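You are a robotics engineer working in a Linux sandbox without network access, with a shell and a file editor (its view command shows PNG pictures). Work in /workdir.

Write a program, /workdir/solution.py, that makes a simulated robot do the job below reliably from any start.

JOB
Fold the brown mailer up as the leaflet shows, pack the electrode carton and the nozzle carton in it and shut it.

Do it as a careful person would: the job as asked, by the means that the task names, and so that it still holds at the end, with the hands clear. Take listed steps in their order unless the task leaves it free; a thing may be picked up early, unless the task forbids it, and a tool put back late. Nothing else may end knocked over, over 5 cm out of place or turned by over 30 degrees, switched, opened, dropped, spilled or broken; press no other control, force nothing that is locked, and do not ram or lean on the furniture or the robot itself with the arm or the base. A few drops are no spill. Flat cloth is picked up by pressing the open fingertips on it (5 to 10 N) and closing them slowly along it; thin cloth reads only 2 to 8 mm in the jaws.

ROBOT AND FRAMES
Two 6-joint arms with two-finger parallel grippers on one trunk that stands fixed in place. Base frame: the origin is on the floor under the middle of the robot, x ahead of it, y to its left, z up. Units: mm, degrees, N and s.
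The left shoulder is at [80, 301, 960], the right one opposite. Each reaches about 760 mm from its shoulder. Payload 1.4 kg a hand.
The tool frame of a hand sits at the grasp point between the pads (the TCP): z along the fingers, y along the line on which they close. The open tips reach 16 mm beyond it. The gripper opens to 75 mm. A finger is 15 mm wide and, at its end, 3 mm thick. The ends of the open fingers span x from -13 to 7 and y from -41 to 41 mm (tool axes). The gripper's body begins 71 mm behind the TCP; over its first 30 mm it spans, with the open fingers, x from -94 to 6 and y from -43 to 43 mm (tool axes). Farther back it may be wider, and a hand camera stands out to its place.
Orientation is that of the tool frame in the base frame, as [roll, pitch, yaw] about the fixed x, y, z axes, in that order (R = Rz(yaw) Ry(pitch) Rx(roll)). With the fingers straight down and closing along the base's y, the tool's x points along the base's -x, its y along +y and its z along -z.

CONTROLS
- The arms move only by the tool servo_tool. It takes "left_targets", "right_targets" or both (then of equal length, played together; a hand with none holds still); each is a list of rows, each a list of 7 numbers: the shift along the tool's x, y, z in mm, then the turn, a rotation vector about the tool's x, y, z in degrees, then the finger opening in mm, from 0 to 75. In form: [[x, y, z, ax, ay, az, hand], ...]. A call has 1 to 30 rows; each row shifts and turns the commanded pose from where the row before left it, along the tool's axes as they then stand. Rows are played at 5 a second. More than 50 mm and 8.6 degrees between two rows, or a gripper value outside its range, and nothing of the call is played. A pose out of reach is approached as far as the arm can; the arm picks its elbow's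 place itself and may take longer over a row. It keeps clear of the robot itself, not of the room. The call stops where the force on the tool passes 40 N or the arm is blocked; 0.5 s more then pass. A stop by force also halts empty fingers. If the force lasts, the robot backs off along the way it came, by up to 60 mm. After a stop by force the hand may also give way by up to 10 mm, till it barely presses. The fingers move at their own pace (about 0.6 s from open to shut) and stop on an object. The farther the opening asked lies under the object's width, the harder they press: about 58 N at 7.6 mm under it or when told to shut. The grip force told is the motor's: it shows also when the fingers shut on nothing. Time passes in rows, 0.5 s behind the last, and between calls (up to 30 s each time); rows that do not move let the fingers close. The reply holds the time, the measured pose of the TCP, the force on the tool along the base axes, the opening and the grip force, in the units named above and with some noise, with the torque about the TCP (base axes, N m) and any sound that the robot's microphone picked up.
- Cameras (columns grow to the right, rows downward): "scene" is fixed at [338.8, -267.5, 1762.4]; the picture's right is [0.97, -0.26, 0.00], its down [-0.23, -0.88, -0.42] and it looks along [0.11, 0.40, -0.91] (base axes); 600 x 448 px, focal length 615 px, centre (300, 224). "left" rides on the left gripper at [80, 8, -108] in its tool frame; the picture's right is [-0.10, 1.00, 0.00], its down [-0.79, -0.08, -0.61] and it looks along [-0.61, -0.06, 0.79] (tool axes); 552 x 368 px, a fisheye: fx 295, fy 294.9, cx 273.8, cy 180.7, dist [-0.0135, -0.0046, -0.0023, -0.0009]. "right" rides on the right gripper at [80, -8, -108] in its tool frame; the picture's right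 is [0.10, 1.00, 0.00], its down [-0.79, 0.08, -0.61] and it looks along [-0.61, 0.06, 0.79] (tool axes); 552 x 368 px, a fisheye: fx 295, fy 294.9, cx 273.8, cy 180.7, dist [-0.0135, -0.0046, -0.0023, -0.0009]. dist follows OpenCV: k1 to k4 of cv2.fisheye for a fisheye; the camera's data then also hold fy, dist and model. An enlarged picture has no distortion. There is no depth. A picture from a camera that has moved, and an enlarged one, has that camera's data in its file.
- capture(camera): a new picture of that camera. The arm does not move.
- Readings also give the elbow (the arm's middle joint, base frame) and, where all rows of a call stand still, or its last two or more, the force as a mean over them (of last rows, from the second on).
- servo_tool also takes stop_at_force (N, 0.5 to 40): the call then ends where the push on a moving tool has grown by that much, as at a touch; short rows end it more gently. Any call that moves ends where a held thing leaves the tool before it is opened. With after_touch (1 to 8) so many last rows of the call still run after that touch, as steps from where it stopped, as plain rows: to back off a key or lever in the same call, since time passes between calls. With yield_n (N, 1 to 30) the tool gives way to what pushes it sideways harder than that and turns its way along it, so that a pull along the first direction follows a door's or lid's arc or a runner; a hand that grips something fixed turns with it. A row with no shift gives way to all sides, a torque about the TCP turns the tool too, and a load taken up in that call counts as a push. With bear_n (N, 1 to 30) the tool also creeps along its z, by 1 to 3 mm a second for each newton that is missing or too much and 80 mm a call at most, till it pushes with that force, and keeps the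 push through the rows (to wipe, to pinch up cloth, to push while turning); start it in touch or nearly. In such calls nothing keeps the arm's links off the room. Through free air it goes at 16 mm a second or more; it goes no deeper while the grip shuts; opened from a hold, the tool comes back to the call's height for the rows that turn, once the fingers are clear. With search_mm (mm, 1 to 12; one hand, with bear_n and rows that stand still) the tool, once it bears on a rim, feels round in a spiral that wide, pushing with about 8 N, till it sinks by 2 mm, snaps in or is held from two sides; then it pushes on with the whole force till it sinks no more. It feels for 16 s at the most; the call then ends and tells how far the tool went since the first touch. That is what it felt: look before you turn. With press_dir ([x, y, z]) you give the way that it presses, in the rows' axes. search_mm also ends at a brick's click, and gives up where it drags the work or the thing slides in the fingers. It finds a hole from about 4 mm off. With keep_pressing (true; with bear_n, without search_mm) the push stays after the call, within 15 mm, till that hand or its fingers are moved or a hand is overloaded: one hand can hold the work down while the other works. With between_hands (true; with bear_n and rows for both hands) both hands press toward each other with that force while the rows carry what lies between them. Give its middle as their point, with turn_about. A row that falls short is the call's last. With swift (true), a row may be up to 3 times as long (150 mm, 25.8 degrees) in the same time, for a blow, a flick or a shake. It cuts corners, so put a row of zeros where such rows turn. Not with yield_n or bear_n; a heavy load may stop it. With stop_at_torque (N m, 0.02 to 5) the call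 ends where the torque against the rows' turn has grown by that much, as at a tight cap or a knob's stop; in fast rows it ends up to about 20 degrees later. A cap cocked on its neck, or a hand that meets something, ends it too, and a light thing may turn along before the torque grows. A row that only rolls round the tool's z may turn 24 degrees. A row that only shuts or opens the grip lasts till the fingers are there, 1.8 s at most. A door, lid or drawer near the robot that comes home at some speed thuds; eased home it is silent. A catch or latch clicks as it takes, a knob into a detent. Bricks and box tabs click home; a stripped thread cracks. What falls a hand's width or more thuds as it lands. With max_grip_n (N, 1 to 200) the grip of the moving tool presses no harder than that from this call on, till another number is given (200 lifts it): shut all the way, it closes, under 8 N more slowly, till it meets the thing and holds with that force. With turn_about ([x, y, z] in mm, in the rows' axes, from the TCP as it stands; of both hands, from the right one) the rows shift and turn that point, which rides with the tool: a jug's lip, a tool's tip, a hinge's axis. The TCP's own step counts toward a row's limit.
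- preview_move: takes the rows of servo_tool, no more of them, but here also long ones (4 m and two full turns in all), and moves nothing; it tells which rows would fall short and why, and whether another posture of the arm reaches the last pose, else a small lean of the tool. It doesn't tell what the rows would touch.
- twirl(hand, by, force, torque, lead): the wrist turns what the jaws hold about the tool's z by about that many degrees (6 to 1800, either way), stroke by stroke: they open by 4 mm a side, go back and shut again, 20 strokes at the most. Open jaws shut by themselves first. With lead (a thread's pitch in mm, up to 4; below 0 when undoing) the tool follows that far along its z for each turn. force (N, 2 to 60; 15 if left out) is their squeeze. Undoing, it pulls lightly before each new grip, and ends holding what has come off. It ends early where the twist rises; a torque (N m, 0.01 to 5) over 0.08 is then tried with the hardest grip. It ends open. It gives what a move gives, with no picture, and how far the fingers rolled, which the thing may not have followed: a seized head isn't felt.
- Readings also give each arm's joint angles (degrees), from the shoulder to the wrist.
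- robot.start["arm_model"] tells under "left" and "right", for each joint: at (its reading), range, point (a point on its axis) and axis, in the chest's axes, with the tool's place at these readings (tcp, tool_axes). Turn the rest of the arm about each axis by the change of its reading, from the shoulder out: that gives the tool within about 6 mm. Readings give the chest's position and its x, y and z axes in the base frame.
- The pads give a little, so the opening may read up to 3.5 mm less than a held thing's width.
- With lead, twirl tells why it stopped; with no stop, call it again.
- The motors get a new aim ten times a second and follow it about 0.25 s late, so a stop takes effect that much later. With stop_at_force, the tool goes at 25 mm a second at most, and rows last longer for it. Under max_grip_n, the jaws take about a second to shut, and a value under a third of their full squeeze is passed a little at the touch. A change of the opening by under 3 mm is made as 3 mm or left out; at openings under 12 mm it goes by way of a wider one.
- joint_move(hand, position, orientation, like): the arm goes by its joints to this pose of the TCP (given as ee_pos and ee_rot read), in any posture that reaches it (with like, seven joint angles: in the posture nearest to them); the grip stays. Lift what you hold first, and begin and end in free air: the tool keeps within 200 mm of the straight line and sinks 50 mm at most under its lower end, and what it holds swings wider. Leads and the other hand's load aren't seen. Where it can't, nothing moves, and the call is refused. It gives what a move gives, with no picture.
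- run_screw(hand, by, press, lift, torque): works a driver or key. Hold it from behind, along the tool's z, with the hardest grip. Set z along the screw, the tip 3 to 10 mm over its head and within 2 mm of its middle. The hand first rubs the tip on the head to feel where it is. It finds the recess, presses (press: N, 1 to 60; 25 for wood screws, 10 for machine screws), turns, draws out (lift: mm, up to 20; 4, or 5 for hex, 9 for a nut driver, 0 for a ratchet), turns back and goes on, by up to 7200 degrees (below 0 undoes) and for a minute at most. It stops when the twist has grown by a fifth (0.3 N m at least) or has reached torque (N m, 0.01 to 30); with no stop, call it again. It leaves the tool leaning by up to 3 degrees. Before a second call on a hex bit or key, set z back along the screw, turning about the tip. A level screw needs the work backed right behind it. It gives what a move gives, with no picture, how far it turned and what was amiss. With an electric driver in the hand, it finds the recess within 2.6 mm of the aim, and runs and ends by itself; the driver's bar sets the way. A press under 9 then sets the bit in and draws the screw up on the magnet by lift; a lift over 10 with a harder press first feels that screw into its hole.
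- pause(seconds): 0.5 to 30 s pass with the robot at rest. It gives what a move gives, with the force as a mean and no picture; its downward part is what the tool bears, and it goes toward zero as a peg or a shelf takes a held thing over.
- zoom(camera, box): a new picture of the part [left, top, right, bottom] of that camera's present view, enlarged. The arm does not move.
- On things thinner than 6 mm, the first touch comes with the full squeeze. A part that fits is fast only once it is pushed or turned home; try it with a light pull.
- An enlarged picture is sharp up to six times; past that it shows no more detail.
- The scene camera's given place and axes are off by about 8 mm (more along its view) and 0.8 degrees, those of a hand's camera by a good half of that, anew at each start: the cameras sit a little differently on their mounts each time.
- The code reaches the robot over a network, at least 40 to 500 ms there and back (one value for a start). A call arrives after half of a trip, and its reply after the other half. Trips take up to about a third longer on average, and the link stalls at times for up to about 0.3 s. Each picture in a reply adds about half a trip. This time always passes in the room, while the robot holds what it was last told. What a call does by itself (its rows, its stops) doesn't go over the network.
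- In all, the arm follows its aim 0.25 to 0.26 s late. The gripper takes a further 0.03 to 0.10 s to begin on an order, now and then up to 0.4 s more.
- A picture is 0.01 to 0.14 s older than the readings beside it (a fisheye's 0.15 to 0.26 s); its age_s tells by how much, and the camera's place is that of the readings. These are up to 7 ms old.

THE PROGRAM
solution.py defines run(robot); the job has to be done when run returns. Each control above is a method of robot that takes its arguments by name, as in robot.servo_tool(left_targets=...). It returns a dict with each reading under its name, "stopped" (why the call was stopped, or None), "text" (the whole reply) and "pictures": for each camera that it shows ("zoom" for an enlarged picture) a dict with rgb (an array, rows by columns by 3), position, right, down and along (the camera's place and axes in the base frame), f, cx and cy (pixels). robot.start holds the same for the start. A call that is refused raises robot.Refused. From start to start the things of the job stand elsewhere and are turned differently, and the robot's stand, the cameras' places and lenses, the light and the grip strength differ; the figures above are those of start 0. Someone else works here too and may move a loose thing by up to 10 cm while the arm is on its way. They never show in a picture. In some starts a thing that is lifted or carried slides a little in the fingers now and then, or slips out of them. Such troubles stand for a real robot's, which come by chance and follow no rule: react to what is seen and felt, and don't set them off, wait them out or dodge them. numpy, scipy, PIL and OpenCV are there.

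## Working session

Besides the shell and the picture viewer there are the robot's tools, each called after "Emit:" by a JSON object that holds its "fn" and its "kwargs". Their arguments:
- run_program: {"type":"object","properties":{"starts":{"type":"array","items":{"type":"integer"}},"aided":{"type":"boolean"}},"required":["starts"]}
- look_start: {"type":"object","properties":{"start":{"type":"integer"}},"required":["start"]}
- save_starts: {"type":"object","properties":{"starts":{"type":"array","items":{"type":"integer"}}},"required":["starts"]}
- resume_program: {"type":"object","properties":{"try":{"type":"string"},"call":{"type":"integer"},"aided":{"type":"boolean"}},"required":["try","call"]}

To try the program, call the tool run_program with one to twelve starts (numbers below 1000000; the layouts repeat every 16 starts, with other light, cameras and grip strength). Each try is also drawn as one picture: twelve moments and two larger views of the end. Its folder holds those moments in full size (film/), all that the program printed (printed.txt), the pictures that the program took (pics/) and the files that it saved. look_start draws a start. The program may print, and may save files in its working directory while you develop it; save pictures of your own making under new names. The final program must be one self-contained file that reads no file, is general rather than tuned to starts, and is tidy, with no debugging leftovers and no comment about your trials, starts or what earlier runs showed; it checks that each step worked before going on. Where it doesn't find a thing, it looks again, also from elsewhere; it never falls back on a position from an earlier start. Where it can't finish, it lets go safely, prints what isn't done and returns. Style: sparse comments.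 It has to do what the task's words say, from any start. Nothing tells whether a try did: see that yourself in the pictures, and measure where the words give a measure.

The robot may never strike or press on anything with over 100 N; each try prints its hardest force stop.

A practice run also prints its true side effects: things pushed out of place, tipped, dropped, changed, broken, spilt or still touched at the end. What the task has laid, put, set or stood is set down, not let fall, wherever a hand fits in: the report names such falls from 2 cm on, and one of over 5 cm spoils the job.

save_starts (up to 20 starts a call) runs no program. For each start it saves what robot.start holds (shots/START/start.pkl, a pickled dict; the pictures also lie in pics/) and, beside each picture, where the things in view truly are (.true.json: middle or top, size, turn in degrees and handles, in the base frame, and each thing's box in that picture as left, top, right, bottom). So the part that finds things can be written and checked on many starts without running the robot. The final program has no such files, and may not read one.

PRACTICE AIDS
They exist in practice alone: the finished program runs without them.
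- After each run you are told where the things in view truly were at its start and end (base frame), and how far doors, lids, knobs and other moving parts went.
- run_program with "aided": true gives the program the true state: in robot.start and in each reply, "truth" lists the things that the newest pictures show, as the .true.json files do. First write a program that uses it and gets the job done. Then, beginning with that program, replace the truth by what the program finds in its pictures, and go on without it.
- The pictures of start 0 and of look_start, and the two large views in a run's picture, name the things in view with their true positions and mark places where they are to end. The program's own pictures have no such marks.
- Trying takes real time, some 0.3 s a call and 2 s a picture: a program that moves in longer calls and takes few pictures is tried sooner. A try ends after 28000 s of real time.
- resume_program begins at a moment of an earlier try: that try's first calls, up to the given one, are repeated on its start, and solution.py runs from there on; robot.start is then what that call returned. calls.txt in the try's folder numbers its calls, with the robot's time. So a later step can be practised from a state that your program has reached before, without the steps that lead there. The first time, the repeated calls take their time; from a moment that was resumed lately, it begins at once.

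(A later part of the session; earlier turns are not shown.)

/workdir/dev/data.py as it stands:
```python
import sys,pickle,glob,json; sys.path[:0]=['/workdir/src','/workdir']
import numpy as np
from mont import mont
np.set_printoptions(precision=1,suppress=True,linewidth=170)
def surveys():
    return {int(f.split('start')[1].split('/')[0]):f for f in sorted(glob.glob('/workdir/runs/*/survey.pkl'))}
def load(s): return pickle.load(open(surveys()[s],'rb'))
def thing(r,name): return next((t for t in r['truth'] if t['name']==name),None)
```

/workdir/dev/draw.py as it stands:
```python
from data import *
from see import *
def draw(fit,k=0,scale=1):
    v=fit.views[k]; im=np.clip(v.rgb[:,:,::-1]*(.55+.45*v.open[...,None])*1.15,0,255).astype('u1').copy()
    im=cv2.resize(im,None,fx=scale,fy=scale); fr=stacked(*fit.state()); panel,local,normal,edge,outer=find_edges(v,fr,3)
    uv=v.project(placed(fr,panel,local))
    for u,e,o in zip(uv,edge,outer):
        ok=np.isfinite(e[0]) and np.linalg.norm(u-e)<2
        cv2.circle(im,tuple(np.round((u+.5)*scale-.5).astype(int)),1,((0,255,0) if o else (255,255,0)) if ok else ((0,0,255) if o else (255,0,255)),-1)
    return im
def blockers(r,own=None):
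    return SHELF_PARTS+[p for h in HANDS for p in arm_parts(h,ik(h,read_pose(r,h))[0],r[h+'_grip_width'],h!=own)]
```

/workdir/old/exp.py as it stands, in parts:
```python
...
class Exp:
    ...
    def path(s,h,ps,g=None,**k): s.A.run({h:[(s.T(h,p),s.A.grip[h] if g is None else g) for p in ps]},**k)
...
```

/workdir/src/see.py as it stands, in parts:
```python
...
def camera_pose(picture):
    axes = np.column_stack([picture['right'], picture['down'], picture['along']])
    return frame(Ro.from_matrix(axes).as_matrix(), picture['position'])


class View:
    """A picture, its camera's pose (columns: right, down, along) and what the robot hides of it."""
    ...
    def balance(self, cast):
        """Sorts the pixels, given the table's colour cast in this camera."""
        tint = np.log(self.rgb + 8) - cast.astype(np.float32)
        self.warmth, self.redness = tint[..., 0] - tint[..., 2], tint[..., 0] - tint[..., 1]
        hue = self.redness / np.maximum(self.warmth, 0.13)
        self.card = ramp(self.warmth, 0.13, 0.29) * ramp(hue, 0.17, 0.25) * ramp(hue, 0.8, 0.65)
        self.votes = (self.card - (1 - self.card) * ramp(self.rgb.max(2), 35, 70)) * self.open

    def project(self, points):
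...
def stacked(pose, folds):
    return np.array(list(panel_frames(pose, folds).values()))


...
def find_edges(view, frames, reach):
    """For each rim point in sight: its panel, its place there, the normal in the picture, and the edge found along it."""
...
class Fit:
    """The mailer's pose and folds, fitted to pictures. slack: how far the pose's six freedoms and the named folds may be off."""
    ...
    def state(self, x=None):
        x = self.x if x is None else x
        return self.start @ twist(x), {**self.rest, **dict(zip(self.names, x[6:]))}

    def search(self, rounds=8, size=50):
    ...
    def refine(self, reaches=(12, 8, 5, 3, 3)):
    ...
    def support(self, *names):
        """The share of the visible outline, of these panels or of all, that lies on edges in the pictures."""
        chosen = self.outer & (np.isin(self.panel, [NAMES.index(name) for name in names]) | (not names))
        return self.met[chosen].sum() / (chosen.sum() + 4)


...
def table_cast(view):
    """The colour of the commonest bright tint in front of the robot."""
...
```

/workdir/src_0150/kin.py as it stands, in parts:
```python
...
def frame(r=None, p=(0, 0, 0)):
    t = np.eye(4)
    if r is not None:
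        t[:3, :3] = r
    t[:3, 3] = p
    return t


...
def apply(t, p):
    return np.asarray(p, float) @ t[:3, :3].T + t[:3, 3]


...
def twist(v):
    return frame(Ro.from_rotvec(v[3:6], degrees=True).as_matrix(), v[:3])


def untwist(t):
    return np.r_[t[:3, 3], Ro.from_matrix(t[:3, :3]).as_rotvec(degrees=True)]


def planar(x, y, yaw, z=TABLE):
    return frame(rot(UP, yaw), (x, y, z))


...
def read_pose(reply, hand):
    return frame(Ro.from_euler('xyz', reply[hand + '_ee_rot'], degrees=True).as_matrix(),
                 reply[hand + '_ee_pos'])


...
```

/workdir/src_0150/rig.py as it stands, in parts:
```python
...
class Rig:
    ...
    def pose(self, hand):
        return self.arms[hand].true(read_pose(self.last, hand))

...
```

View /workdir/v/m.png

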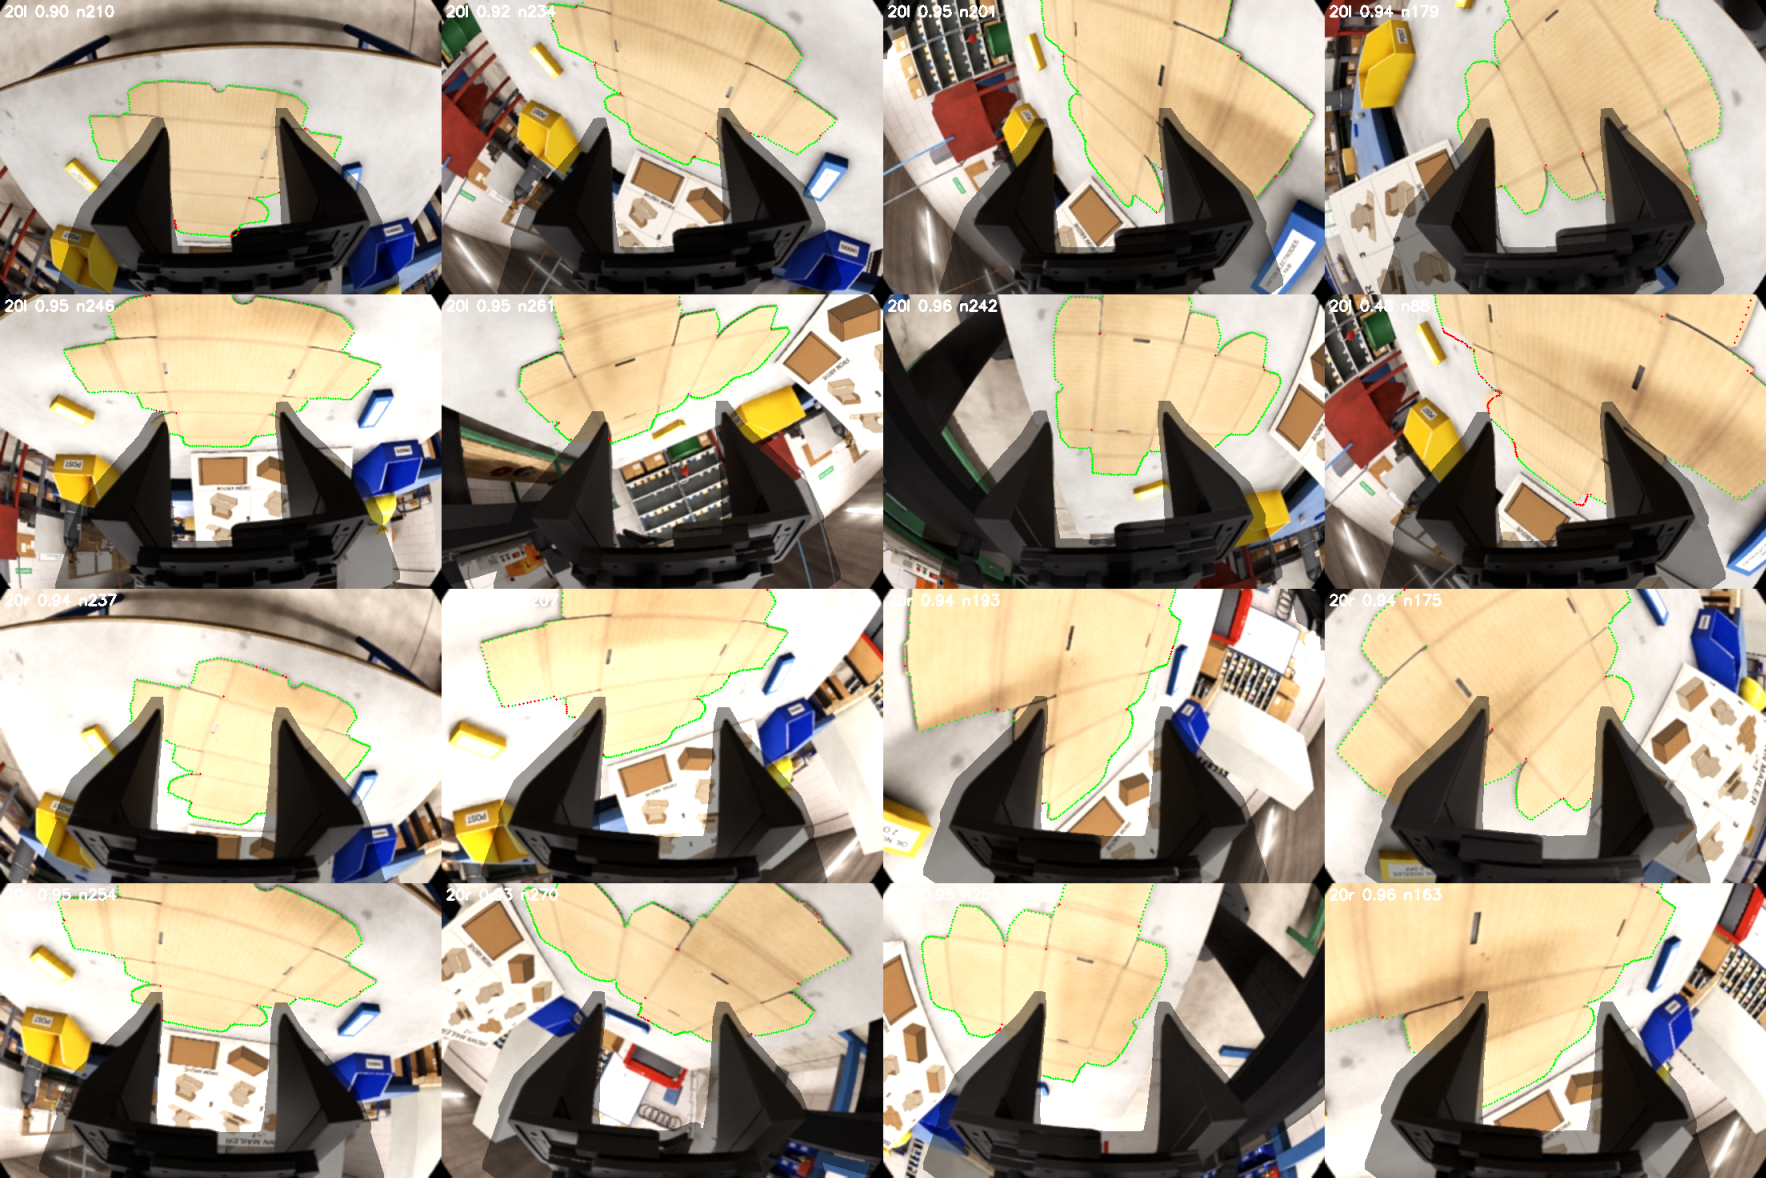

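```bash
cd /workdir/dev; cat > t_cal3.py <<'E'
from draw import *
from scipy.optimize import least_squares
B0=frame(None,(400,0,740))
PRI=np.r_[[1.4]*6,4,4,4,.4,.4,.4,4,4,4,.4,.4,.4]
def cam(h,q,c,p): return B0@twist(p[12:18])@inv(B0)@fk(h,q+p[:6])@c@twist(p[6:12])
def solve(S,M,x0):
    def res(x):
        B=M@planar(*x[36:39],0); out=[]
        for h,q,c,Tm,W in S:
            p=x[:18] if h=='left' else x[18:36]
            out.append(W@untwist(inv(Tm)@inv(cam(h,q,c,p))@B))
        return np.r_[np.ravel(out),x[:18]/PRI,x[18:36]/PRI,x[36:39]/(15,15,2)]
    return least_squares(res,x0)
R={}
for s in map(int,sys.argv[1:]):
    D=load(s); m=thing(D['start'],'brown mailer'); M=planar(*m['centre'][:2],m['yaw']); S=[]; x=np.zeros(39); sup=[]
    for h in HANDS:
        cast=None
        for d in [v for v in D['views'] if v['h']==h]:
            rd=read_pose(d['r'],h); q=ik(h,rd)[0]; c=inv(rd)@camera_pose(d['pic']); C=cam(h,q,c,x[:18] if h=='left' else x[18:36])
            v=View(d['pic'],camera_pose(d['pic']),blockers(d['r'],h)); v.pose=C
            cast=table_cast(v) if cast is None else cast
            v.balance(cast); n=sum(a[0]==h for a in S)
            f=Fit([v],M@planar(*x[36:39],0),{},np.array((22,22,10,2.5,2.5,3))*(1 if n<1 else .5),{})
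            if n<3: f.search()
            f.refine(); f=Fit([v],f.state()[0],{},(22,22,10,2.5,2.5,3),{}).refine((3,)); sup.append(f.support())
            if f.support()>.7:
                cov=np.linalg.inv(f.certainty)+np.diag([.3,.3,.3,.05,.05,.05])**2
                S.append((h,q,c,inv(C)@f.state()[0],np.linalg.inv(np.linalg.cholesky(cov)))); r=solve(S,M,x); x=r.x
    B=M@planar(*x[36:39],0); E=[]
    for h,q,c,Tm,W in S:
        p=x[:18] if h=='left' else x[18:36]; T=cam(h,q,c,p); tip=inv(c)
        E.append(np.r_[(B@inv(Tm)@tip)[:3,3]-(T@tip)[:3,3],untwist(inv(T)@B@inv(Tm))[3:]])
    E=np.array(E); print(s,len(S),'sup %.2f'%min(sup),'chi2/n %.1f'%(2*r.cost/6/len(S)),'rms',np.sqrt((E**2).mean(0)).round(2).tolist(),'blank',x[36:],'z',x[[14,32]])
    R[s]=(S,x,M,E)
pickle.dump(R,open('cal3.pkl','wb'))
np.set_printoptions(precision=2)
X=np.array([r[1][:36].reshape(2,18) for r in R.values()])
print('mean',X.mean(0)); print('sd',X.std(0))
print(np.mean([r[3] for r in R.values() if len(r[3])==16],0))
E
time python3 t_cal3.py 16 17 18 19 20 21 22 23 24 25 26 27
```

```text
16 16 sup 0.82 chi2/n 1.2 rms [0.97, 1.08, 0.88, 0.17, 0.23, 0.14] blank [-6.6  2.5  0.5] z [1.2 3.1]
17 16 sup 0.85 chi2/n 1.1 rms [0.69, 0.78, 0.85, 0.13, 0.16, 0.14] blank [-1.5  7.2  0.5] z [-2.6  3.6]
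18 16 sup 0.86 chi2/n 1.3 rms [0.61, 1.34, 0.81, 0.2, 0.2, 0.16] blank [ 1.8  6.6 -0.8] z [ 2.2 -0.6]
19 16 sup 0.89 chi2/n 1.2 rms [0.84, 0.87, 0.69, 0.16, 0.18, 0.1] blank [-3.7 -4.7  0.7] z [-4.2 -2.4]
20 16 sup 0.89 chi2/n 1.5 rms [1.0, 0.87, 0.91, 0.12, 0.2, 0.08] blank [ 4.7 -0.5 -0.6] z [ 0.3 -1.5]
21 14 sup 0.57 chi2/n 1.3 rms [0.76, 1.03, 0.76, 0.1, 0.26, 0.13] blank [-4.7 -9.6  1.5] z [-5.4  2.9]
22 16 sup 0.86 chi2/n 1.6 rms [1.05, 1.16, 0.97, 0.23, 0.29, 0.14] blank [ 2.5 -6.9  0.9] z [-4.2  1.7]
23 16 sup 0.82 chi2/n 1.3 rms [0.78, 0.98, 0.88, 0.13, 0.21, 0.1] blank [ 6.5 -1.3 -0.6] z [-0.9 -3.6]
24 16 sup 0.80 chi2/n 1.0 rms [1.49, 1.16, 1.71, 0.2, 0.37, 0.19] blank [-2.8 -0.5 -1. ] z [-1.  -0.8]
25 16 sup 0.85 chi2/n 1.4 rms [1.02, 0.77, 0.81, 0.18, 0.22, 0.1] blank [-4.1  0.7  0.3] z [-2.4  2.1]
26 16 sup 0.84 chi2/n 1.8 rms [0.91, 0.82, 0.93, 0.2, 0.14, 0.12] blank [ 2.8 -9.7  0.5] z [-1.1 -3. ]
27 16 sup 0.85 chi2/n 1.1 rms [0.72, 0.79, 0.72, 0.13, 0.13, 0.12] blank [ 2.  -5.7 -0.3] z [1.4 0.1]
mean [[-0.2   0.25  0.11  0.34 -0.02 -0.52 -1.38 -0.11 -4.69 -0.3   0.01  0.11  0.37 -0.05 -1.4   0.1  -0.39  0.  ]
 [ 0.09  0.35  0.05 -0.11  0.16 -0.61  0.57 -0.18 -3.84 -0.22 -0.05 -0.11 -0.24 -0.01  0.12 -0.16 -0.46 -0.  ]]
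sd [[0.61 0.23 0.18 1.85 1.29 1.81 1.94 2.88 5.34 0.25 0.15 0.16 1.46 1.75 2.33 0.16 0.31 0.08]
 [0.75 0.36 0.24 1.54 1.06 2.31 1.47 2.96 3.39 0.17 0.19 0.19 1.39 1.75 2.4  0.17 0.29 0.09]]
[[-0.12  0.36  0.16 -0.09 -0.13 -0.08]
 [-0.91  1.11  0.56 -0.09  0.02 -0.03]
 [-0.06 -0.24  0.16 -0.03 -0.03  0.11]
 [ 0.35  0.03 -0.28  0.01  0.05 -0.08]
 [-0.49  0.68 -0.1  -0.   -0.11  0.02]
 [ 0.02  0.85  0.79  0.11  0.11 -0.09]
 [-0.21 -0.48 -0.2   0.08  0.01  0.01]
 [ 0.2  -0.86 -0.21  0.17  0.04  0.05]
 [-0.33  0.52 -0.06 -0.12 -0.03  0.04]
 [-0.59 -0.29  0.22 -0.07  0.   -0.01]
 [ 0.37  0.14 -0.36  0.01  0.16 -0.09]
 [ 0.16 -0.26 -0.26 -0.02 -0.06  0.12]
 [-0.86 -0.66  0.43  0.01  0.02 -0.01]
 [-0.05 -0.25  0.29  0.05 -0.1   0.04]
 [-0.35 -0.28 -0.41 -0.03 -0.06 -0.08]
 [ 0.41  0.38 -0.71  0.11  0.13 -0.02]]
real	1m18.112s
user	1m18.138s
sys	0m0.164s
```

```bash
cd /workdir/dev; cat > t_cal4.py <<'E'
from draw import *
R=pickle.load(open('cal3.pkl','rb'))
B0=frame(None,(400,0,740))
PRI=np.r_[[2.]*6,3,3,5,.35,.35,.35,3,3,3,.3,.3,.3]
def feats(h,q):
    T,p,a=fk(h,q,True)
    tq=lambda pt:np.cross(a,(pt-p)/1000)@(0,0,-9.81)
    hand=tq(apply(T,(-35,0,-105))); fore=tq(p[3])*[1,1,1,0,0,0]; elbow=tq(p[2])*[1,1,0,0,0,0]
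    F={}
    E=np.eye(6)
    for i in (1,2,3,4,5): F[f'h{i+1}']=hand[i]*E[i]
    F['f2']=fore[1]*E[1]; F['f3']=fore[2]*E[2]; F['e2']=elbow[1]*E[1]
    for i in (3,4,5): F[f'b{i+1}']=np.tanh(hand[i]/.1)*E[i]
    return F
def run(keys,scale=False,show=False):
    n=len(keys)+1; X={s:R[s][1].copy() for s in R}; g=np.zeros(n)
    FE={s:[np.array([feats(h,q)[k] for k in keys]).reshape(-1,6) for h,q,*_ in R[s][0]] for s in R}
    def res(sg,fe,M,z):
        h,q,c,Tm,W=sg; p,b,g=z[:18],z[18:21],z[21:]
        C=B0@twist(p[12:18])@inv(B0)@fk(h,q+p[:6]+g[:-1]@fe)@c@twist(p[6:12]); Tm=Tm.copy(); Tm[:3,3]*=1+g[-1]/100*scale
        return W@untwist(inv(Tm)@inv(C)@M@planar(*b,0))
    for it in range(3):
        Hg=np.eye(n)*.1; bg=-Hg@g; keep={}; cost=0; N=0
        for s,(S,_,M,_) in R.items():
            x=X[s]; P=np.r_[PRI,PRI,15,15,2]; H=np.zeros((39+n,39+n)); H[:39,:39]=np.diag(P**-2.); b=np.r_[-x/P**2,np.zeros(n)]; cost+=((x/P)**2).sum()
            for sg,fe in zip(S,FE[s]):
                idx=np.r_[np.arange(18)+18*(sg[0]=='right'),36:39+n]; z=np.r_[x,g][idx]; r=res(sg,fe,M,z)
                J=np.array([res(sg,fe,M,z+.01*e)-r for e in np.eye(len(z))]).T/.01
                H[np.ix_(idx,idx)]+=J.T@J; b[idx]-=J.T@r; cost+=r@r; N+=6
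            A=np.linalg.inv(H[:39,:39]); Hg+=H[39:,39:]-H[39:,:39]@A@H[:39,39:]; bg+=b[39:]-H[39:,:39]@A@b[:39]; keep[s]=(A,b[:39],H[:39,39:])
        dg=np.linalg.solve(Hg,bg); g+=dg
        for s,(A,b,Hx) in keep.items(): X[s]+=A@(b-Hx@dg)
    sd=np.sqrt(np.diag(np.linalg.inv(Hg)))
    print('cost',round(cost),N,{k:'%.3f±%.3f'%(v,e) for k,v,e in zip(keys+['scale'],g,sd)})
    A=np.array([x[:36].reshape(2,18) for x in X.values()]).reshape(-1,18); np.set_printoptions(precision=2); print(' mean',A.mean(0)); print(' sd',A.std(0))
run([]); run([],True)
run(['h2','h3','h4','h5','h6'])
run(['h2','h3','h4','h5','h6'],True)
run(['h2','h3','h4','h5','h6','f2','e2','b4','b5','b6'],True)
E
time python3 t_cal4.py
```

```text
cost 1472 1140 {'scale': '0.000±3.162'}
 mean [-0.07  0.26  0.11  0.1   0.08 -0.61 -0.39 -0.2  -4.22 -0.26 -0.02  0.    0.03 -0.02 -0.68 -0.03 -0.37 -0.  ]
 sd [0.85 0.28 0.22 1.73 1.18 2.18 1.92 2.9  4.51 0.22 0.16 0.16 0.67 1.63 2.33 0.2  0.26 0.09]
cost 1419 1140 {'scale': '-0.668±0.091'}
 mean [-0.06  0.29  0.32 -0.12  0.06 -0.62 -0.39 -0.47 -2.6  -0.26 -0.02 -0.    0.04 -0.02 -0.   -0.03 -0.39 -0.  ]
 sd [0.85 0.3  0.25 1.76 1.18 2.18 1.87 2.92 4.56 0.22 0.16 0.15 0.66 1.64 2.28 0.2  0.26 0.09]
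cost 1319 1140 {'h2': '0.101±0.015', 'h3': '0.084±0.033', 'h4': '0.251±0.052', 'h5': '0.155±0.063', 'h6': '0.378±0.330', 'scale': '0.000±3.162'}
 mean [-0.09 -0.11 -0.25  0.16  0.1  -0.63 -0.4  -0.65 -3.44 -0.23 -0.02  0.    0.02 -0.02 -0.35 -0.03 -0.37 -0.  ]
 sd [0.86 0.27 0.24 1.71 1.19 2.17 1.92 2.88 4.4  0.22 0.16 0.16 0.67 1.51 2.4  0.17 0.26 0.08]
cost 1265 1140 {'h2': '0.112±0.015', 'h3': '0.107±0.033', 'h4': '0.192±0.052', 'h5': '0.117±0.063', 'h6': '0.522±0.330', 'scale': '-0.683±0.093'}
 mean [-0.08 -0.17 -0.03 -0.07  0.09 -0.64 -0.4  -0.77 -2.02 -0.23 -0.02  0.    0.03 -0.02  0.06 -0.03 -0.37 -0.  ]
 sd [0.86 0.28 0.22 1.73 1.18 2.17 1.88 2.89 4.43 0.21 0.16 0.15 0.67 1.51 2.28 0.17 0.26 0.08]
cost 1195 1140 {'h2': '-0.001±0.058', 'h3': '-0.009±0.070', 'h4': '0.224±0.098', 'h5': '-0.118±0.086', 'h6': '2.859±2.850', 'f2': '0.198±0.052', 'e2': '-0.108±0.078', 'b4': '0.111±0.017', 'b5': '0.072±0.018', 'b6': '-0.242±0.313', 'scale': '-0.939±0.101'}
 mean [-0.07 -0.34  0.2  -0.01  0.1  -0.64 -0.39 -0.85 -1.51 -0.24 -0.02 -0.    0.03 -0.02 -0.58 -0.03 -0.38 -0.  ]
 sd [0.85 0.31 0.24 1.76 1.18 2.17 1.87 2.95 4.44 0.21 0.16 0.15 0.67 1.56 2.38 0.15 0.25 0.09]
real	0m14.645s
user	0m14.799s
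sys	0m0.048s
```

```bash
cd /workdir/dev; cat > t_res.py <<'E'
from draw import *
R=pickle.load(open('cal3.pkl','rb')); rows=[]; G=[]
for s,(S,x,M,_) in R.items():
    D=load(s); cast={}
    for h,q,c,Tm,W in S:
        d=next(d for d in D['views'] if d['h']==h and abs(ik(h,read_pose(d['r'],h))[0]-q).max()<1e-6)
        v=View(d['pic'],camera_pose(d['pic']),blockers(d['r'],h)); v.pose=M@inv(Tm)
        if h not in cast: cast[h]=table_cast(v)
        v.balance(cast[h]); fr=stacked(M,{}); panel,local,normal,edge,outer=find_edges(v,fr,3)
        ok=np.isfinite(edge[:,0]); panel,local,normal,edge=panel[ok],local[ok],normal[ok],edge[ok]
        def miss(T,df=0,dc=(0,0)):
            uv=v.project(apply(T,local)); return ((edge-((uv-v.centre)*(1+df)+v.centre+dc))*normal).sum(1)
        m=miss(M); ok=abs(m)<1.5; J=np.array([miss(M@twist(.1*e))-m for e in np.eye(6)]+[miss(M,.001)-m]).T/.1
        low=local[:,2]<1.5; dist=np.linalg.norm(apply(M,local)-v.pose[:3,3],axis=1)
        A=np.c_[J[:,:6],-1.*low,-1.*~low][ok]; sol=-np.linalg.lstsq(A,m[ok],rcond=None)[0]
        A2=np.c_[J,-1.*low,-1.*~low][ok]; sol2=-np.linalg.lstsq(A2,m[ok],rcond=None)[0]
        G.append(np.r_[s,sol[6:],sol2[6:]])
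        rows.append(np.c_[local,m,dist,edge,normal][ok])
G=np.array(G); np.set_printoptions(precision=2)
for s in R: print(np.median(G[G[:,0]==s],0))
rows=np.concatenate(rows); pickle.dump(rows,open('/tmp/rows.pkl','wb'))
im=np.full((1000,1100,3),255,'u1'); keys={}
for r in rows: keys.setdefault((round(r[0],1),round(r[1],1)),[]).append(r[3]*r[4]/295)
for (a,b),v in keys.items():
    if len(v)>10:
        e=np.mean(v); cv2.circle(im,(int(550+2.4*a),int(680-2.4*b)),int(1+abs(e)*12),(0,0,255) if e>0 else (255,0,0),-1)
cv2.imwrite('/workdir/v/m.png',cv2.resize(im,None,fx=.7,fy=.7,interpolation=cv2.INTER_AREA))
E
python3 t_res.py
```

```text
[16.    0.16 -0.    0.74 -0.01 -0.06]
[17.   -0.27 -0.08  0.7  -0.26 -0.19]
[18.   -0.12 -0.04  0.63 -0.2  -0.16]
[19.   -0.06 -0.2   0.78 -0.09 -0.37]
[20.   -0.01 -0.23  0.64  0.02 -0.41]
[21.   -0.29 -0.21  0.56 -0.17 -0.29]
[22.   -0.03 -0.06  0.67 -0.02 -0.07]
[23.   -0.23 -0.32  0.76 -0.21 -0.41]
[24.   -0.15 -0.08  0.   -0.17 -0.09]
[25.   -0.09 -0.29  0.85 -0.16 -0.35]
[26.   -0.24 -0.36  0.69 -0.31 -0.41]
[27.   -0.26 -0.19  0.54 -0.29 -0.26]
```

View /workdir/v/m.png

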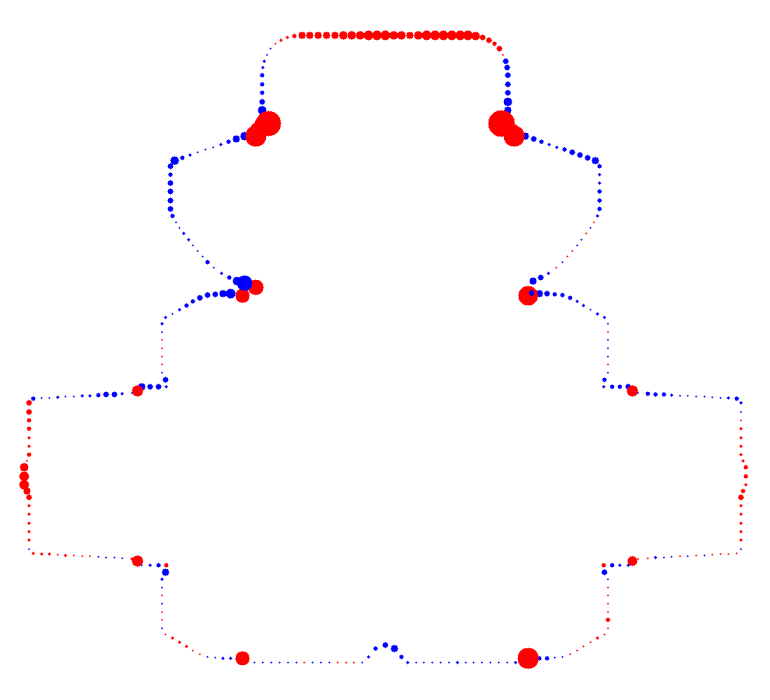

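```bash
cd /workdir/dev; cat > t_lens.py <<'E'
from draw import *
R=pickle.load(open('cal3.pkl','rb')); np.set_printoptions(precision=2)
tot=[0,0]
for s,(S,x,M,_) in R.items():
    D=load(s); cast={}; out=[]
    for hand in HANDS:
      H=0; b=0; ca=[]
      for h,q,c,Tm,W in S:
        if h!=hand: continue
        d=next(d for d in D['views'] if d['h']==h and abs(ik(h,read_pose(d['r'],h))[0]-q).max()<1e-6)
        v=View(d['pic'],camera_pose(d['pic']),blockers(d['r'],h)); v.pose=M@inv(Tm)
        if h not in cast: cast[h]=table_cast(v)
        v.balance(cast[h]); fr=stacked(M,{}); panel,local,normal,edge,outer=find_edges(v,fr,3)
        ok=np.isfinite(edge[:,0]); panel,local,normal,edge=panel[ok],local[ok],normal[ok],edge[ok]
        def miss(T,p=np.zeros(6)):
            u=v.project(apply(T,local))-v.centre; r2=(u**2).sum(1,keepdims=True)/295**2
            return ((edge-(u*(1+p[0]/100+p[1]/100*r2+np.array([1,-1])*p[5]/100)+v.centre+p[2:4]))*normal).sum(1)-p[4]
        m=miss(M); ok=abs(m)<1.5; J=np.array([miss(M@twist(.1*e))-m for e in np.eye(6)]+[miss(M,.1*e)-m for e in np.eye(6)]).T[ok]/.1
        Q=np.linalg.qr(J[:,:6])[0]; A=J[:,6:]-Q@(Q.T@J[:,6:]); H=H+A.T@A; b=b-A.T@m[ok]
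        g=np.log(v.rgb+8); gy,gx=np.gradient(g[...,1]); yy,xx=np.mgrid[:368,:552]; rad=gx*(xx-v.centre[0])+gy*(yy-v.centre[1])
        hp=lambda a:a-cv2.GaussianBlur(a,(0,0),2.); w=(np.hypot(gx,gy)>.15)
        ca.append([100*(hp(g[...,k]-g[...,1])*hp(rad))[w].sum()/(hp(rad)**2)[w].sum() for k in (0,2)])
      out+=[np.linalg.solve(H,b),np.median(ca,0)]; tot[0]+=H; tot[1]+=b
    print(s,*out)
print(np.linalg.solve(*tot)); i=[0,2,3,4]; print(np.linalg.solve(tot[0][np.ix_(i,i)],tot[1][i])); i=[1,2,3,4]; print(np.linalg.solve(tot[0][np.ix_(i,i)],tot[1][i]))
print({k:v for k,v in d['pic'].items() if k!='rgb'})
E
python3 t_lens.py
```

```text
16 [ 0.75  0.51 -2.43  3.01  0.07  0.05] [-0.01  0.02] [ 0.64  0.09  3.75  0.78 -0.06  0.06] [-0.    0.02]
17 [ 0.57  0.17  1.29  0.22 -0.32  0.12] [-0.01  0.01] [ 0.8   0.05  0.54  1.31 -0.27  0.04] [-0.    0.01]
18 [ 0.6   0.1   1.62  1.97 -0.09  0.03] [-0.    0.01] [ 0.79  0.21  2.77  0.77 -0.25  0.12] [-0.  0.]
19 [ 0.88 -0.23  0.1  -0.01 -0.31  0.21] [-0.01  0.01] [ 1.14 -0.5   1.06 -0.89 -0.25  0.2 ] [-0.    0.01]
20 [ 0.73  0.04  1.97  0.16 -0.21  0.14] [-0.01  0.01] [ 1.01 -0.09  0.29  3.07 -0.2   0.08] [-0.    0.01]
21 [ 0.56 -0.11  1.68  4.53 -0.16  0.11] [-0.01  0.01] [ 1.02  0.27 -3.16  2.97 -0.21  0.18] [-0.    0.01]
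22 [ 0.64  0.17 -2.76  1.85 -0.03 -0.01] [-0.01  0.02] [ 0.44  0.1   1.56 -0.15 -0.2   0.02] [-0.    0.01]
23 [ 0.85 -0.25  0.2   0.39 -0.32  0.17] [-0.01  0.01] [ 1.04 -0.43 -0.1   1.17 -0.22  0.06] [-0.    0.01]
24 [ 0.19 -0.64 -2.68 -3.88 -0.34  0.17] [-0.01  0.01] [ 0.12  0.07 -1.04  0.73 -0.1   0.11] [-0.    0.01]
25 [ 1.08 -0.57  3.53 -0.11 -0.17  0.16] [-0.01  0.01] [ 1.26  0.06  1.46  5.04 -0.09  0.02] [0.   0.01]
26 [ 0.57  0.31 -0.13  1.21 -0.34  0.12] [-0.01  0.02] [ 0.73 -0.23 -4.25 -0.14 -0.24 -0.08] [-0.    0.01]
27 [ 0.87 -0.12  1.53  0.25 -0.26  0.21] [-0.01  0.01] [ 0.66 -0.31  2.08 -0.06 -0.26  0.07] [-0.01  0.01]
[ 0.79 -0.07  0.49  1.12 -0.2   0.09]
[ 0.8   0.52  1.43 -0.21]
[ 0.05  0.67 -0.3  -0.14]
{'position': array([ 295.7, -212. ,  877.5]), 'right': array([-0.1 ,  0.78,  0.62]), 'down': array([ 0.67, -0.41,  0.62]), 'along': array([ 0.74,  0.48, -0.48]), 'f': 295.0, 'cx': 273.8, 'cy': 180.7, 'fy': 294.9, 'dist': array([-0.01, -0.  , -0.  , -0.  ]), 'model': 'fisheye', 'age_s': 0.218}
```

```bash
cd /workdir/dev; cat > t_cal5.py <<'E'
from draw import *
import os
B0=frame(None,(400,0,740))
if not os.path.exists('/tmp/raw.pkl'):
    R=pickle.load(open('cal3.pkl','rb')); RAW={}
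    for s,(S,x,M,_) in R.items():
        D=load(s); cast={}; L=[]
        print(s,[(D['start']['pictures'][h]['f'],D['start']['pictures'][h]['cx'],D['start']['pictures'][h]['cy']) for h in ('left','right','scene')])
        for h,q,c,Tm,W in S:
            d=next(d for d in D['views'] if d['h']==h and abs(ik(h,read_pose(d['r'],h))[0]-q).max()<1e-6)
            v=View(d['pic'],camera_pose(d['pic']),blockers(d['r'],h)); v.pose=M@inv(Tm)
            if h not in cast: cast[h]=table_cast(v)
            v.balance(cast[h]); fr=stacked(M,{}); panel,local,normal,edge,outer=find_edges(v,fr,3)
            ok=abs(((edge-v.project(apply(M,local)))*normal).sum(1))<1.5
            for k in ('rgb','open','card','votes','warmth','redness'): delattr(v,k)
            L.append((h,q,c,v,local[ok],normal[ok],edge[ok],ik(h,d['cmd'])[0]))
        RAW[s]=(L,x,M)
    pickle.dump(RAW,open('/tmp/raw.pkl','wb'))
R=pickle.load(open('/tmp/raw.pkl','rb'))
PRI=np.r_[[2.]*6,3,3,4,.35,.35,.35,3,3,3,.3,.3,.3,.5,2.5,2.5]
def feats(h,q,cmd):
    T,p,a=fk(h,q,True)
    tq=lambda pt:np.cross(a,(pt-p)/1000)@(0,0,-9.81)
    hand=tq(apply(T,(-35,0,-105))); F={}; E=np.eye(6)
    for i in (1,2,3,4,5): F[f'h{i+1}']=hand[i]*E[i]
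    F['h23']=F['h2']+F['h3']; F['h45']=F['h4']+F['h5']
    for i in (3,4,5): F[f'b{i+1}']=np.tanh(hand[i]/.1)*E[i]
    F['b45']=F['b4']+F['b5']
    for i in range(6): F[f'c{i+1}']=(cmd-q)[i]*E[i]
    return F
def run(keys,extra=(1,1,1),NU=(.3,.3,.3,.05,.05,.05)):
    n=len(keys)+3; X={s:np.r_[R[s][1][:18],0,0,0,R[s][1][18:36],0,0,0,R[s][1][36:],np.zeros(6*len(R[s][0]))] for s in R}; g=np.zeros(n)
    FE={s:[np.array([feats(a[0],a[1],a[7])[k] for k in keys]).reshape(-1,6) for a in R[s][0]] for s in R}
    def res(sg,fe,M,z):
        h,q,c,v,local,normal,edge,_=sg; p,b,nu,g=z[:21],z[21:24],z[24:30],z[30:]; e=g[-3:]*extra
        v.pose=B0@twist(p[12:18])@inv(B0)@fk(h,q+p[:6]+g[:-3]@fe)@c@twist(p[6:12]+nu)
        u=v.project(apply(M@planar(*b,0),local*[1+e[0]/100,1+e[0]/100,1]))-v.centre
        return (((u*(1+(p[18]+e[1])/100)+v.centre+p[19:21]-edge)*normal).sum(1)+e[2])/1.0
    for it in range(3):
        Hg=np.eye(n)*.1; bg=-Hg@g; keep={}; cost=0; N=0; pc=0
        for s,(S,_,M) in R.items():
            x=X[s]; m=len(x); P=np.r_[PRI,PRI,15,15,2,np.tile(NU,len(S))]; H=np.zeros((m+n,m+n)); H[:m,:m]=np.diag(P**-2.); b=np.r_[-x/P**2,np.zeros(n)]; pc+=((x/P)**2).sum()
            for k,(sg,fe) in enumerate(zip(S,FE[s])):
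                idx=np.r_[np.arange(21)+21*(sg[0]=='right'),42:45,45+6*k:51+6*k,m:m+n]; z=np.r_[x,g][idx]; r=res(sg,fe,M,z)
                J=np.array([res(sg,fe,M,z+.01*e)-r for e in np.eye(len(z))]).T/.01
                H[np.ix_(idx,idx)]+=J.T@J; b[idx]-=J.T@r; cost+=r@r; N+=len(r)
            A=np.linalg.inv(H[:m,:m]); Hg+=H[m:,m:]-H[m:,:m]@A@H[:m,m:]; bg+=b[m:]-H[m:,:m]@A@b[:m]; keep[s]=(A,b[:m],H[:m,m:])
        dg=np.linalg.solve(Hg,bg); g+=dg
        for s,(A,b,Hx) in keep.items(): X[s]+=A@(b-Hx@dg)
    sd=np.sqrt(np.diag(np.linalg.inv(Hg)))
    print('cost',round(cost+pc),round(pc),N,{k:'%.3f±%.3f'%(v,e) for k,v,e in zip(keys+['size','f','grow'],g,sd) if e<3})
    A=np.array([x[:42].reshape(2,21) for x in X.values()]).reshape(-1,21); np.set_printoptions(precision=2); print(' mean',A.mean(0)); print(' sd',A.std(0)); print(' nuis',np.concatenate([x[45:] for x in X.values()]).reshape(-1,6).std(0))
    return X
if __name__=='__main__':
    run([],(0,0,0)); run([],(0,1,1)); run([],(1,1,1))
    run(['h23','h45','b45'],(0,1,1))
    run(['h2','h3','h4','h5','b4','b5','c1','c2','c3','c4','c5','c6'])
E
time python3 t_cal5.py
```

```text
16 [(295.0, 273.8, 180.7), (295.0, 273.8, 180.7), (615.4, 300.0, 224.0)]
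17 [(295.0, 273.8, 180.7), (295.0, 273.8, 180.7), (523.2, 300.0, 224.0)]
18 [(295.0, 273.8, 180.7), (295.0, 273.8, 180.7), (474.7, 300.0, 224.0)]
19 [(295.0, 273.8, 180.7), (295.0, 273.8, 180.7), (583.0, 300.0, 224.0)]
20 [(295.0, 273.8, 180.7), (295.0, 273.8, 180.7), (566.0, 300.0, 224.0)]
21 [(295.0, 273.8, 180.7), (295.0, 273.8, 180.7), (547.4, 300.0, 224.0)]
22 [(295.0, 273.8, 180.7), (295.0, 273.8, 180.7), (551.6, 300.0, 224.0)]
23 [(295.0, 273.8, 180.7), (295.0, 273.8, 180.7), (416.9, 300.0, 224.0)]
24 [(295.0, 273.8, 180.7), (295.0, 273.8, 180.7), (509.5, 300.0, 224.0)]
25 [(295.0, 273.8, 180.7), (295.0, 273.8, 180.7), (466.9, 300.0, 224.0)]
26 [(295.0, 273.8, 180.7), (295.0, 273.8, 180.7), (516.3, 300.0, 224.0)]
27 [(295.0, 273.8, 180.7), (295.0, 273.8, 180.7), (463.0, 300.0, 224.0)]
cost 8955 1739 37971 {}
 mean [-0.02  0.27 -0.    0.24  0.12 -0.58 -0.28  0.03 -5.12 -0.18 -0.    0.01  0.04 -0.02 -1.18 -0.   -0.46 -0.    0.24  0.2  -0.31]
 sd [0.85 0.35 0.28 1.72 1.19 2.21 1.93 2.83 4.51 0.27 0.17 0.14 0.65 1.63 2.52 0.21 0.32 0.09 0.22 1.34 1.15]
 nuis [0.29 0.29 0.44 0.05 0.06 0.05]
cost 8476 1623 37971 {'f': '0.468±0.107', 'grow': '-0.274±0.013'}
 mean [-0.02  0.21  0.08  0.16  0.12 -0.59 -0.27  0.08 -5.22 -0.13 -0.01  0.01  0.04 -0.02 -1.29 -0.01 -0.42 -0.    0.    0.18 -0.36]
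 sd [0.85 0.33 0.28 1.73 1.19 2.2  1.87 2.79 4.5  0.27 0.16 0.13 0.65 1.63 2.42 0.23 0.31 0.09 0.23 1.31 1.13]
 nuis [0.28 0.29 0.4  0.05 0.06 0.05]
cost 8312 1561 37971 {'size': '-0.913±0.071', 'f': '0.557±0.107', 'grow': '-0.256±0.013'}
 mean [-0.01  0.24  0.39 -0.14  0.09 -0.57 -0.29 -0.23 -3.24 -0.17 -0.01  0.01  0.05 -0.02 -0.29 -0.   -0.45 -0.    0.    0.14 -0.07]
 sd [0.84 0.35 0.34 1.78 1.18 2.2  1.83 2.85 4.56 0.27 0.16 0.14 0.64 1.67 2.35 0.23 0.31 0.09 0.22 1.32 1.09]
 nuis [0.3  0.3  0.34 0.05 0.06 0.05]
cost 8052 1434 37971 {'h23': '0.125±0.011', 'h45': '0.239±0.031', 'b45': '0.051±0.010', 'f': '0.642±0.107', 'grow': '-0.280±0.013'}
 mean [-0.03 -0.08 -0.42  0.26  0.12 -0.59 -0.27 -0.35 -4.96 -0.16 -0.01  0.01  0.04 -0.02  0.34 -0.   -0.59 -0.    0.    0.17  0.16]
 sd [0.86 0.33 0.26 1.7  1.19 2.2  1.82 2.85 4.4  0.26 0.15 0.13 0.66 1.47 2.47 0.17 0.32 0.08 0.2  1.16 1.03]
 nuis [0.28 0.27 0.37 0.04 0.05 0.05]
cost 7862 1326 37971 {'h2': '0.122±0.014', 'h3': '0.068±0.027', 'h4': '0.118±0.053', 'h5': '0.148±0.068', 'b4': '0.118±0.016', 'b5': '0.050±0.016', 'c1': '-0.034±0.030', 'c2': '-0.060±0.026', 'c3': '-0.088±0.024', 'c4': '-0.117±0.027', 'c5': '-0.036±0.025', 'c6': '-0.075±0.024', 'size': '-0.957±0.076', 'f': '0.725±0.108', 'grow': '-0.263±0.013'}
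 mean [-0.02 -0.12  0.04 -0.02  0.07 -0.57 -0.28 -0.63 -2.92 -0.21 -0.01  0.    0.05 -0.02  0.71 -0.01 -0.6  -0.    0.    0.15  0.46]
 sd [0.85 0.34 0.28 1.76 1.18 2.19 1.78 2.89 4.47 0.27 0.16 0.14 0.65 1.5  2.36 0.17 0.31 0.08 0.19 1.2  1.01]
 nuis [0.28 0.26 0.33 0.04 0.05 0.04]
real	0m25.121s
user	0m44.041s
sys	0m0.136s
```

```bash
cd /workdir/dev; python3 - <<'E'
from draw import *
D=load(18)
for t in D['start']['truth']:
    print({k:v for k,v in t.items() if k not in('box','boxes')})
E
```

```text
{'name': 'brown mailer', 'centre': [494.0, 38.0, 741.0], 'size': [176.0, 103.0, 3.0], 'yaw': -121.0, 'tilt': 0, 'foot_top_z': [740.0, 743.0]}
{'name': 'electrode carton', 'centre': [392.0, 269.0, 748.0], 'size': [118.0, 38.0, 17.0], 'yaw': 107.0, 'tilt': 0, 'foot_top_z': [740.0, 757.0]}
{'name': 'brown mailer inside', 'top': [497.0, 36.0, 743.0], 'size': [132.0, 76.0], 'yaw': -121.0}
{'name': 'nozzle carton', 'centre': [563.0, -365.0, 748.0], 'size': [80.0, 36.0, 17.0], 'yaw': -169.0, 'tilt': 0, 'foot_top_z': [740.0, 757.0]}
{'name': 'brown mailer front wall', 'centre': [425.0, 80.0, 741.0], 'moves': 'turns', 'axis': [0.51, 0.86, 0.0], 'pivot': [450.0, 65.0, 741.0], 'now': 0.0, 'shut_open': [90.0, 0.0]}
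{'name': 'brown mailer right front ear', 'centre': [370.0, -13.0, 741.0], 'handles': [[365.0, -29.0, 741.0]], 'moves': 'turns', 'axis': [-0.86, 0.51, 0.0], 'pivot': [380.0, 8.0, 741.0], 'now': -0.0, 'shut_open': [90.0, 0.0]}
{'name': 'brown mailer left front ear', 'centre': [481.0, 171.0, 741.0], 'handles': [[493.0, 184.0, 741.0]], 'moves': 'turns', 'axis': [0.86, -0.51, 0.0], 'pivot': [467.0, 153.0, 741.0], 'now': -0.0, 'shut_open': [90.0, 0.0]}
{'name': 'brown mailer right outer wall', 'centre': [433.0, -63.0, 741.0], 'moves': 'turns', 'axis': [-0.86, 0.51, 0.0], 'pivot': [448.0, -37.0, 741.0], 'now': -0.0, 'shut_open': [90.0, 0.0]}
{'name': 'brown mailer right wall top', 'centre': [416.0, -91.0, 741.0], 'moves': 'turns', 'axis': [-0.86, 0.51, 0.0], 'pivot': [418.0, -88.0, 741.0], 'now': -0.0, 'shut_open': [90.0, 0.0]}
{'name': 'brown mailer left outer wall', 'centre': [554.0, 139.0, 741.0], 'moves': 'turns', 'axis': [0.86, -0.51, 0.0], 'pivot': [539.0, 114.0, 741.0], 'now': -0.0, 'shut_open': [90.0, 0.0]}
{'name': 'brown mailer right inner wall', 'centre': [400.0, -118.0, 741.0], 'handles': [[389.0, -137.0, 741.0]], 'moves': 'turns', 'axis': [-0.86, 0.51, 0.0], 'pivot': [414.0, -94.0, 741.0], 'now': -0.0, 'shut_open': [90.0, 0.0]}
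{'name': 'brown mailer left wall top', 'centre': [571.0, 168.0, 741.0], 'moves': 'turns', 'axis': [0.86, -0.51, 0.0], 'pivot': [570.0, 165.0, 741.0], 'now': -0.0, 'shut_open': [90.0, 0.0]}
{'name': 'brown mailer left inner wall', 'centre': [588.0, 195.0, 741.0], 'handles': [[599.0, 213.0, 741.0]], 'moves': 'turns', 'axis': [0.86, -0.51, 0.0], 'pivot': [573.0, 170.0, 741.0], 'now': -0.0, 'shut_open': [90.0, 0.0]}
{'name': 'brown mailer back wall', 'centre': [563.0, -4.0, 741.0], 'moves': 'turns', 'axis': [-0.51, -0.86, 0.0], 'pivot': [538.0, 12.0, 741.0], 'now': -0.0, 'shut_open': [90.0, 0.0]}
{'name': 'brown mailer right back ear', 'centre': [507.0, -95.0, 741.0], 'handles': [[495.0, -107.0, 741.0]], 'moves': 'turns', 'axis': [-0.86, 0.51, 0.0], 'pivot': [520.0, -77.0, 741.0], 'now': 0.0, 'shut_open': [90.0, 0.0]}
{'name': 'brown mailer left back ear', 'centre': [617.0, 89.0, 741.0], 'handles': [[623.0, 106.0, 741.0]], 'moves': 'turns', 'axis': [0.86, -0.51, 0.0], 'pivot': [608.0, 69.0, 741.0], 'now': 0.0, 'shut_open': [90.0, 0.0]}
```

```bash
cd /workdir/dev; python3 - <<'E'
from draw import *
ims=[]
for s in (16,21,24):
    D=load(s)
    for h in HANDS:
        V=[d for d in D['views'] if d['h']==h]
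        med=np.percentile([d['pic']['rgb'] for d in V],75,axis=0).astype('u1')[...,::-1]
        d=V[0]; v=View(d['pic'],inv(read_pose(d['r'],h))@camera_pose(d['pic'])); uv=v.project(np.array([(6.5,-39,16),(6.5,39,16.)]))
        print(s,h,uv.ravel(),[d['r'][h+'_grip_width'] for d in V][:4],v.pose[:3,3])
        row=[]
        for u in uv.round().astype(int):
            for im in (med,V[0]['pic']['rgb'][...,::-1]):
                row.append(cv2.resize(im[u[1]-18:u[1]+32,u[0]-25:u[0]+25],None,fx=4,fy=4,interpolation=cv2.INTER_CUBIC))
        ims.append(np.hstack(row))
im=np.vstack([np.hstack(ims[i:i+2]) for i in (0,2,4)])
cv2.imwrite('/workdir/v/m.png',(255*(im/255.)**.7).astype('u1'))
E
```

```text
16 left [195.5 150.3 350.7 137.1] [75.1, 75.1, 75.1, 75.1] [  79.4    7.6 -108.3]
16 right [195.2 138.3 351.3 151.2] [75.1, 75.1, 75.1, 75.1] [  79.3   -7.7 -107.4]
21 left [195.5 151.8 350.  138.7] [74.9, 74.9, 74.9, 74.9] [  80.2    8.3 -108.6]
21 right [196.  139.4 351.6 152.3] [74.9, 74.9, 74.9, 74.9] [  80.1   -7.9 -107.3]
24 left [194.8 150.6 350.4 137.5] [75.0, 75.0, 75.0, 75.0] [  79.3    8.  -107.9]
24 right [195.4 138.9 351.2 152.1] [75.0, 75.0, 75.0, 75.0] [  79.8   -7.7 -107.4]
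```

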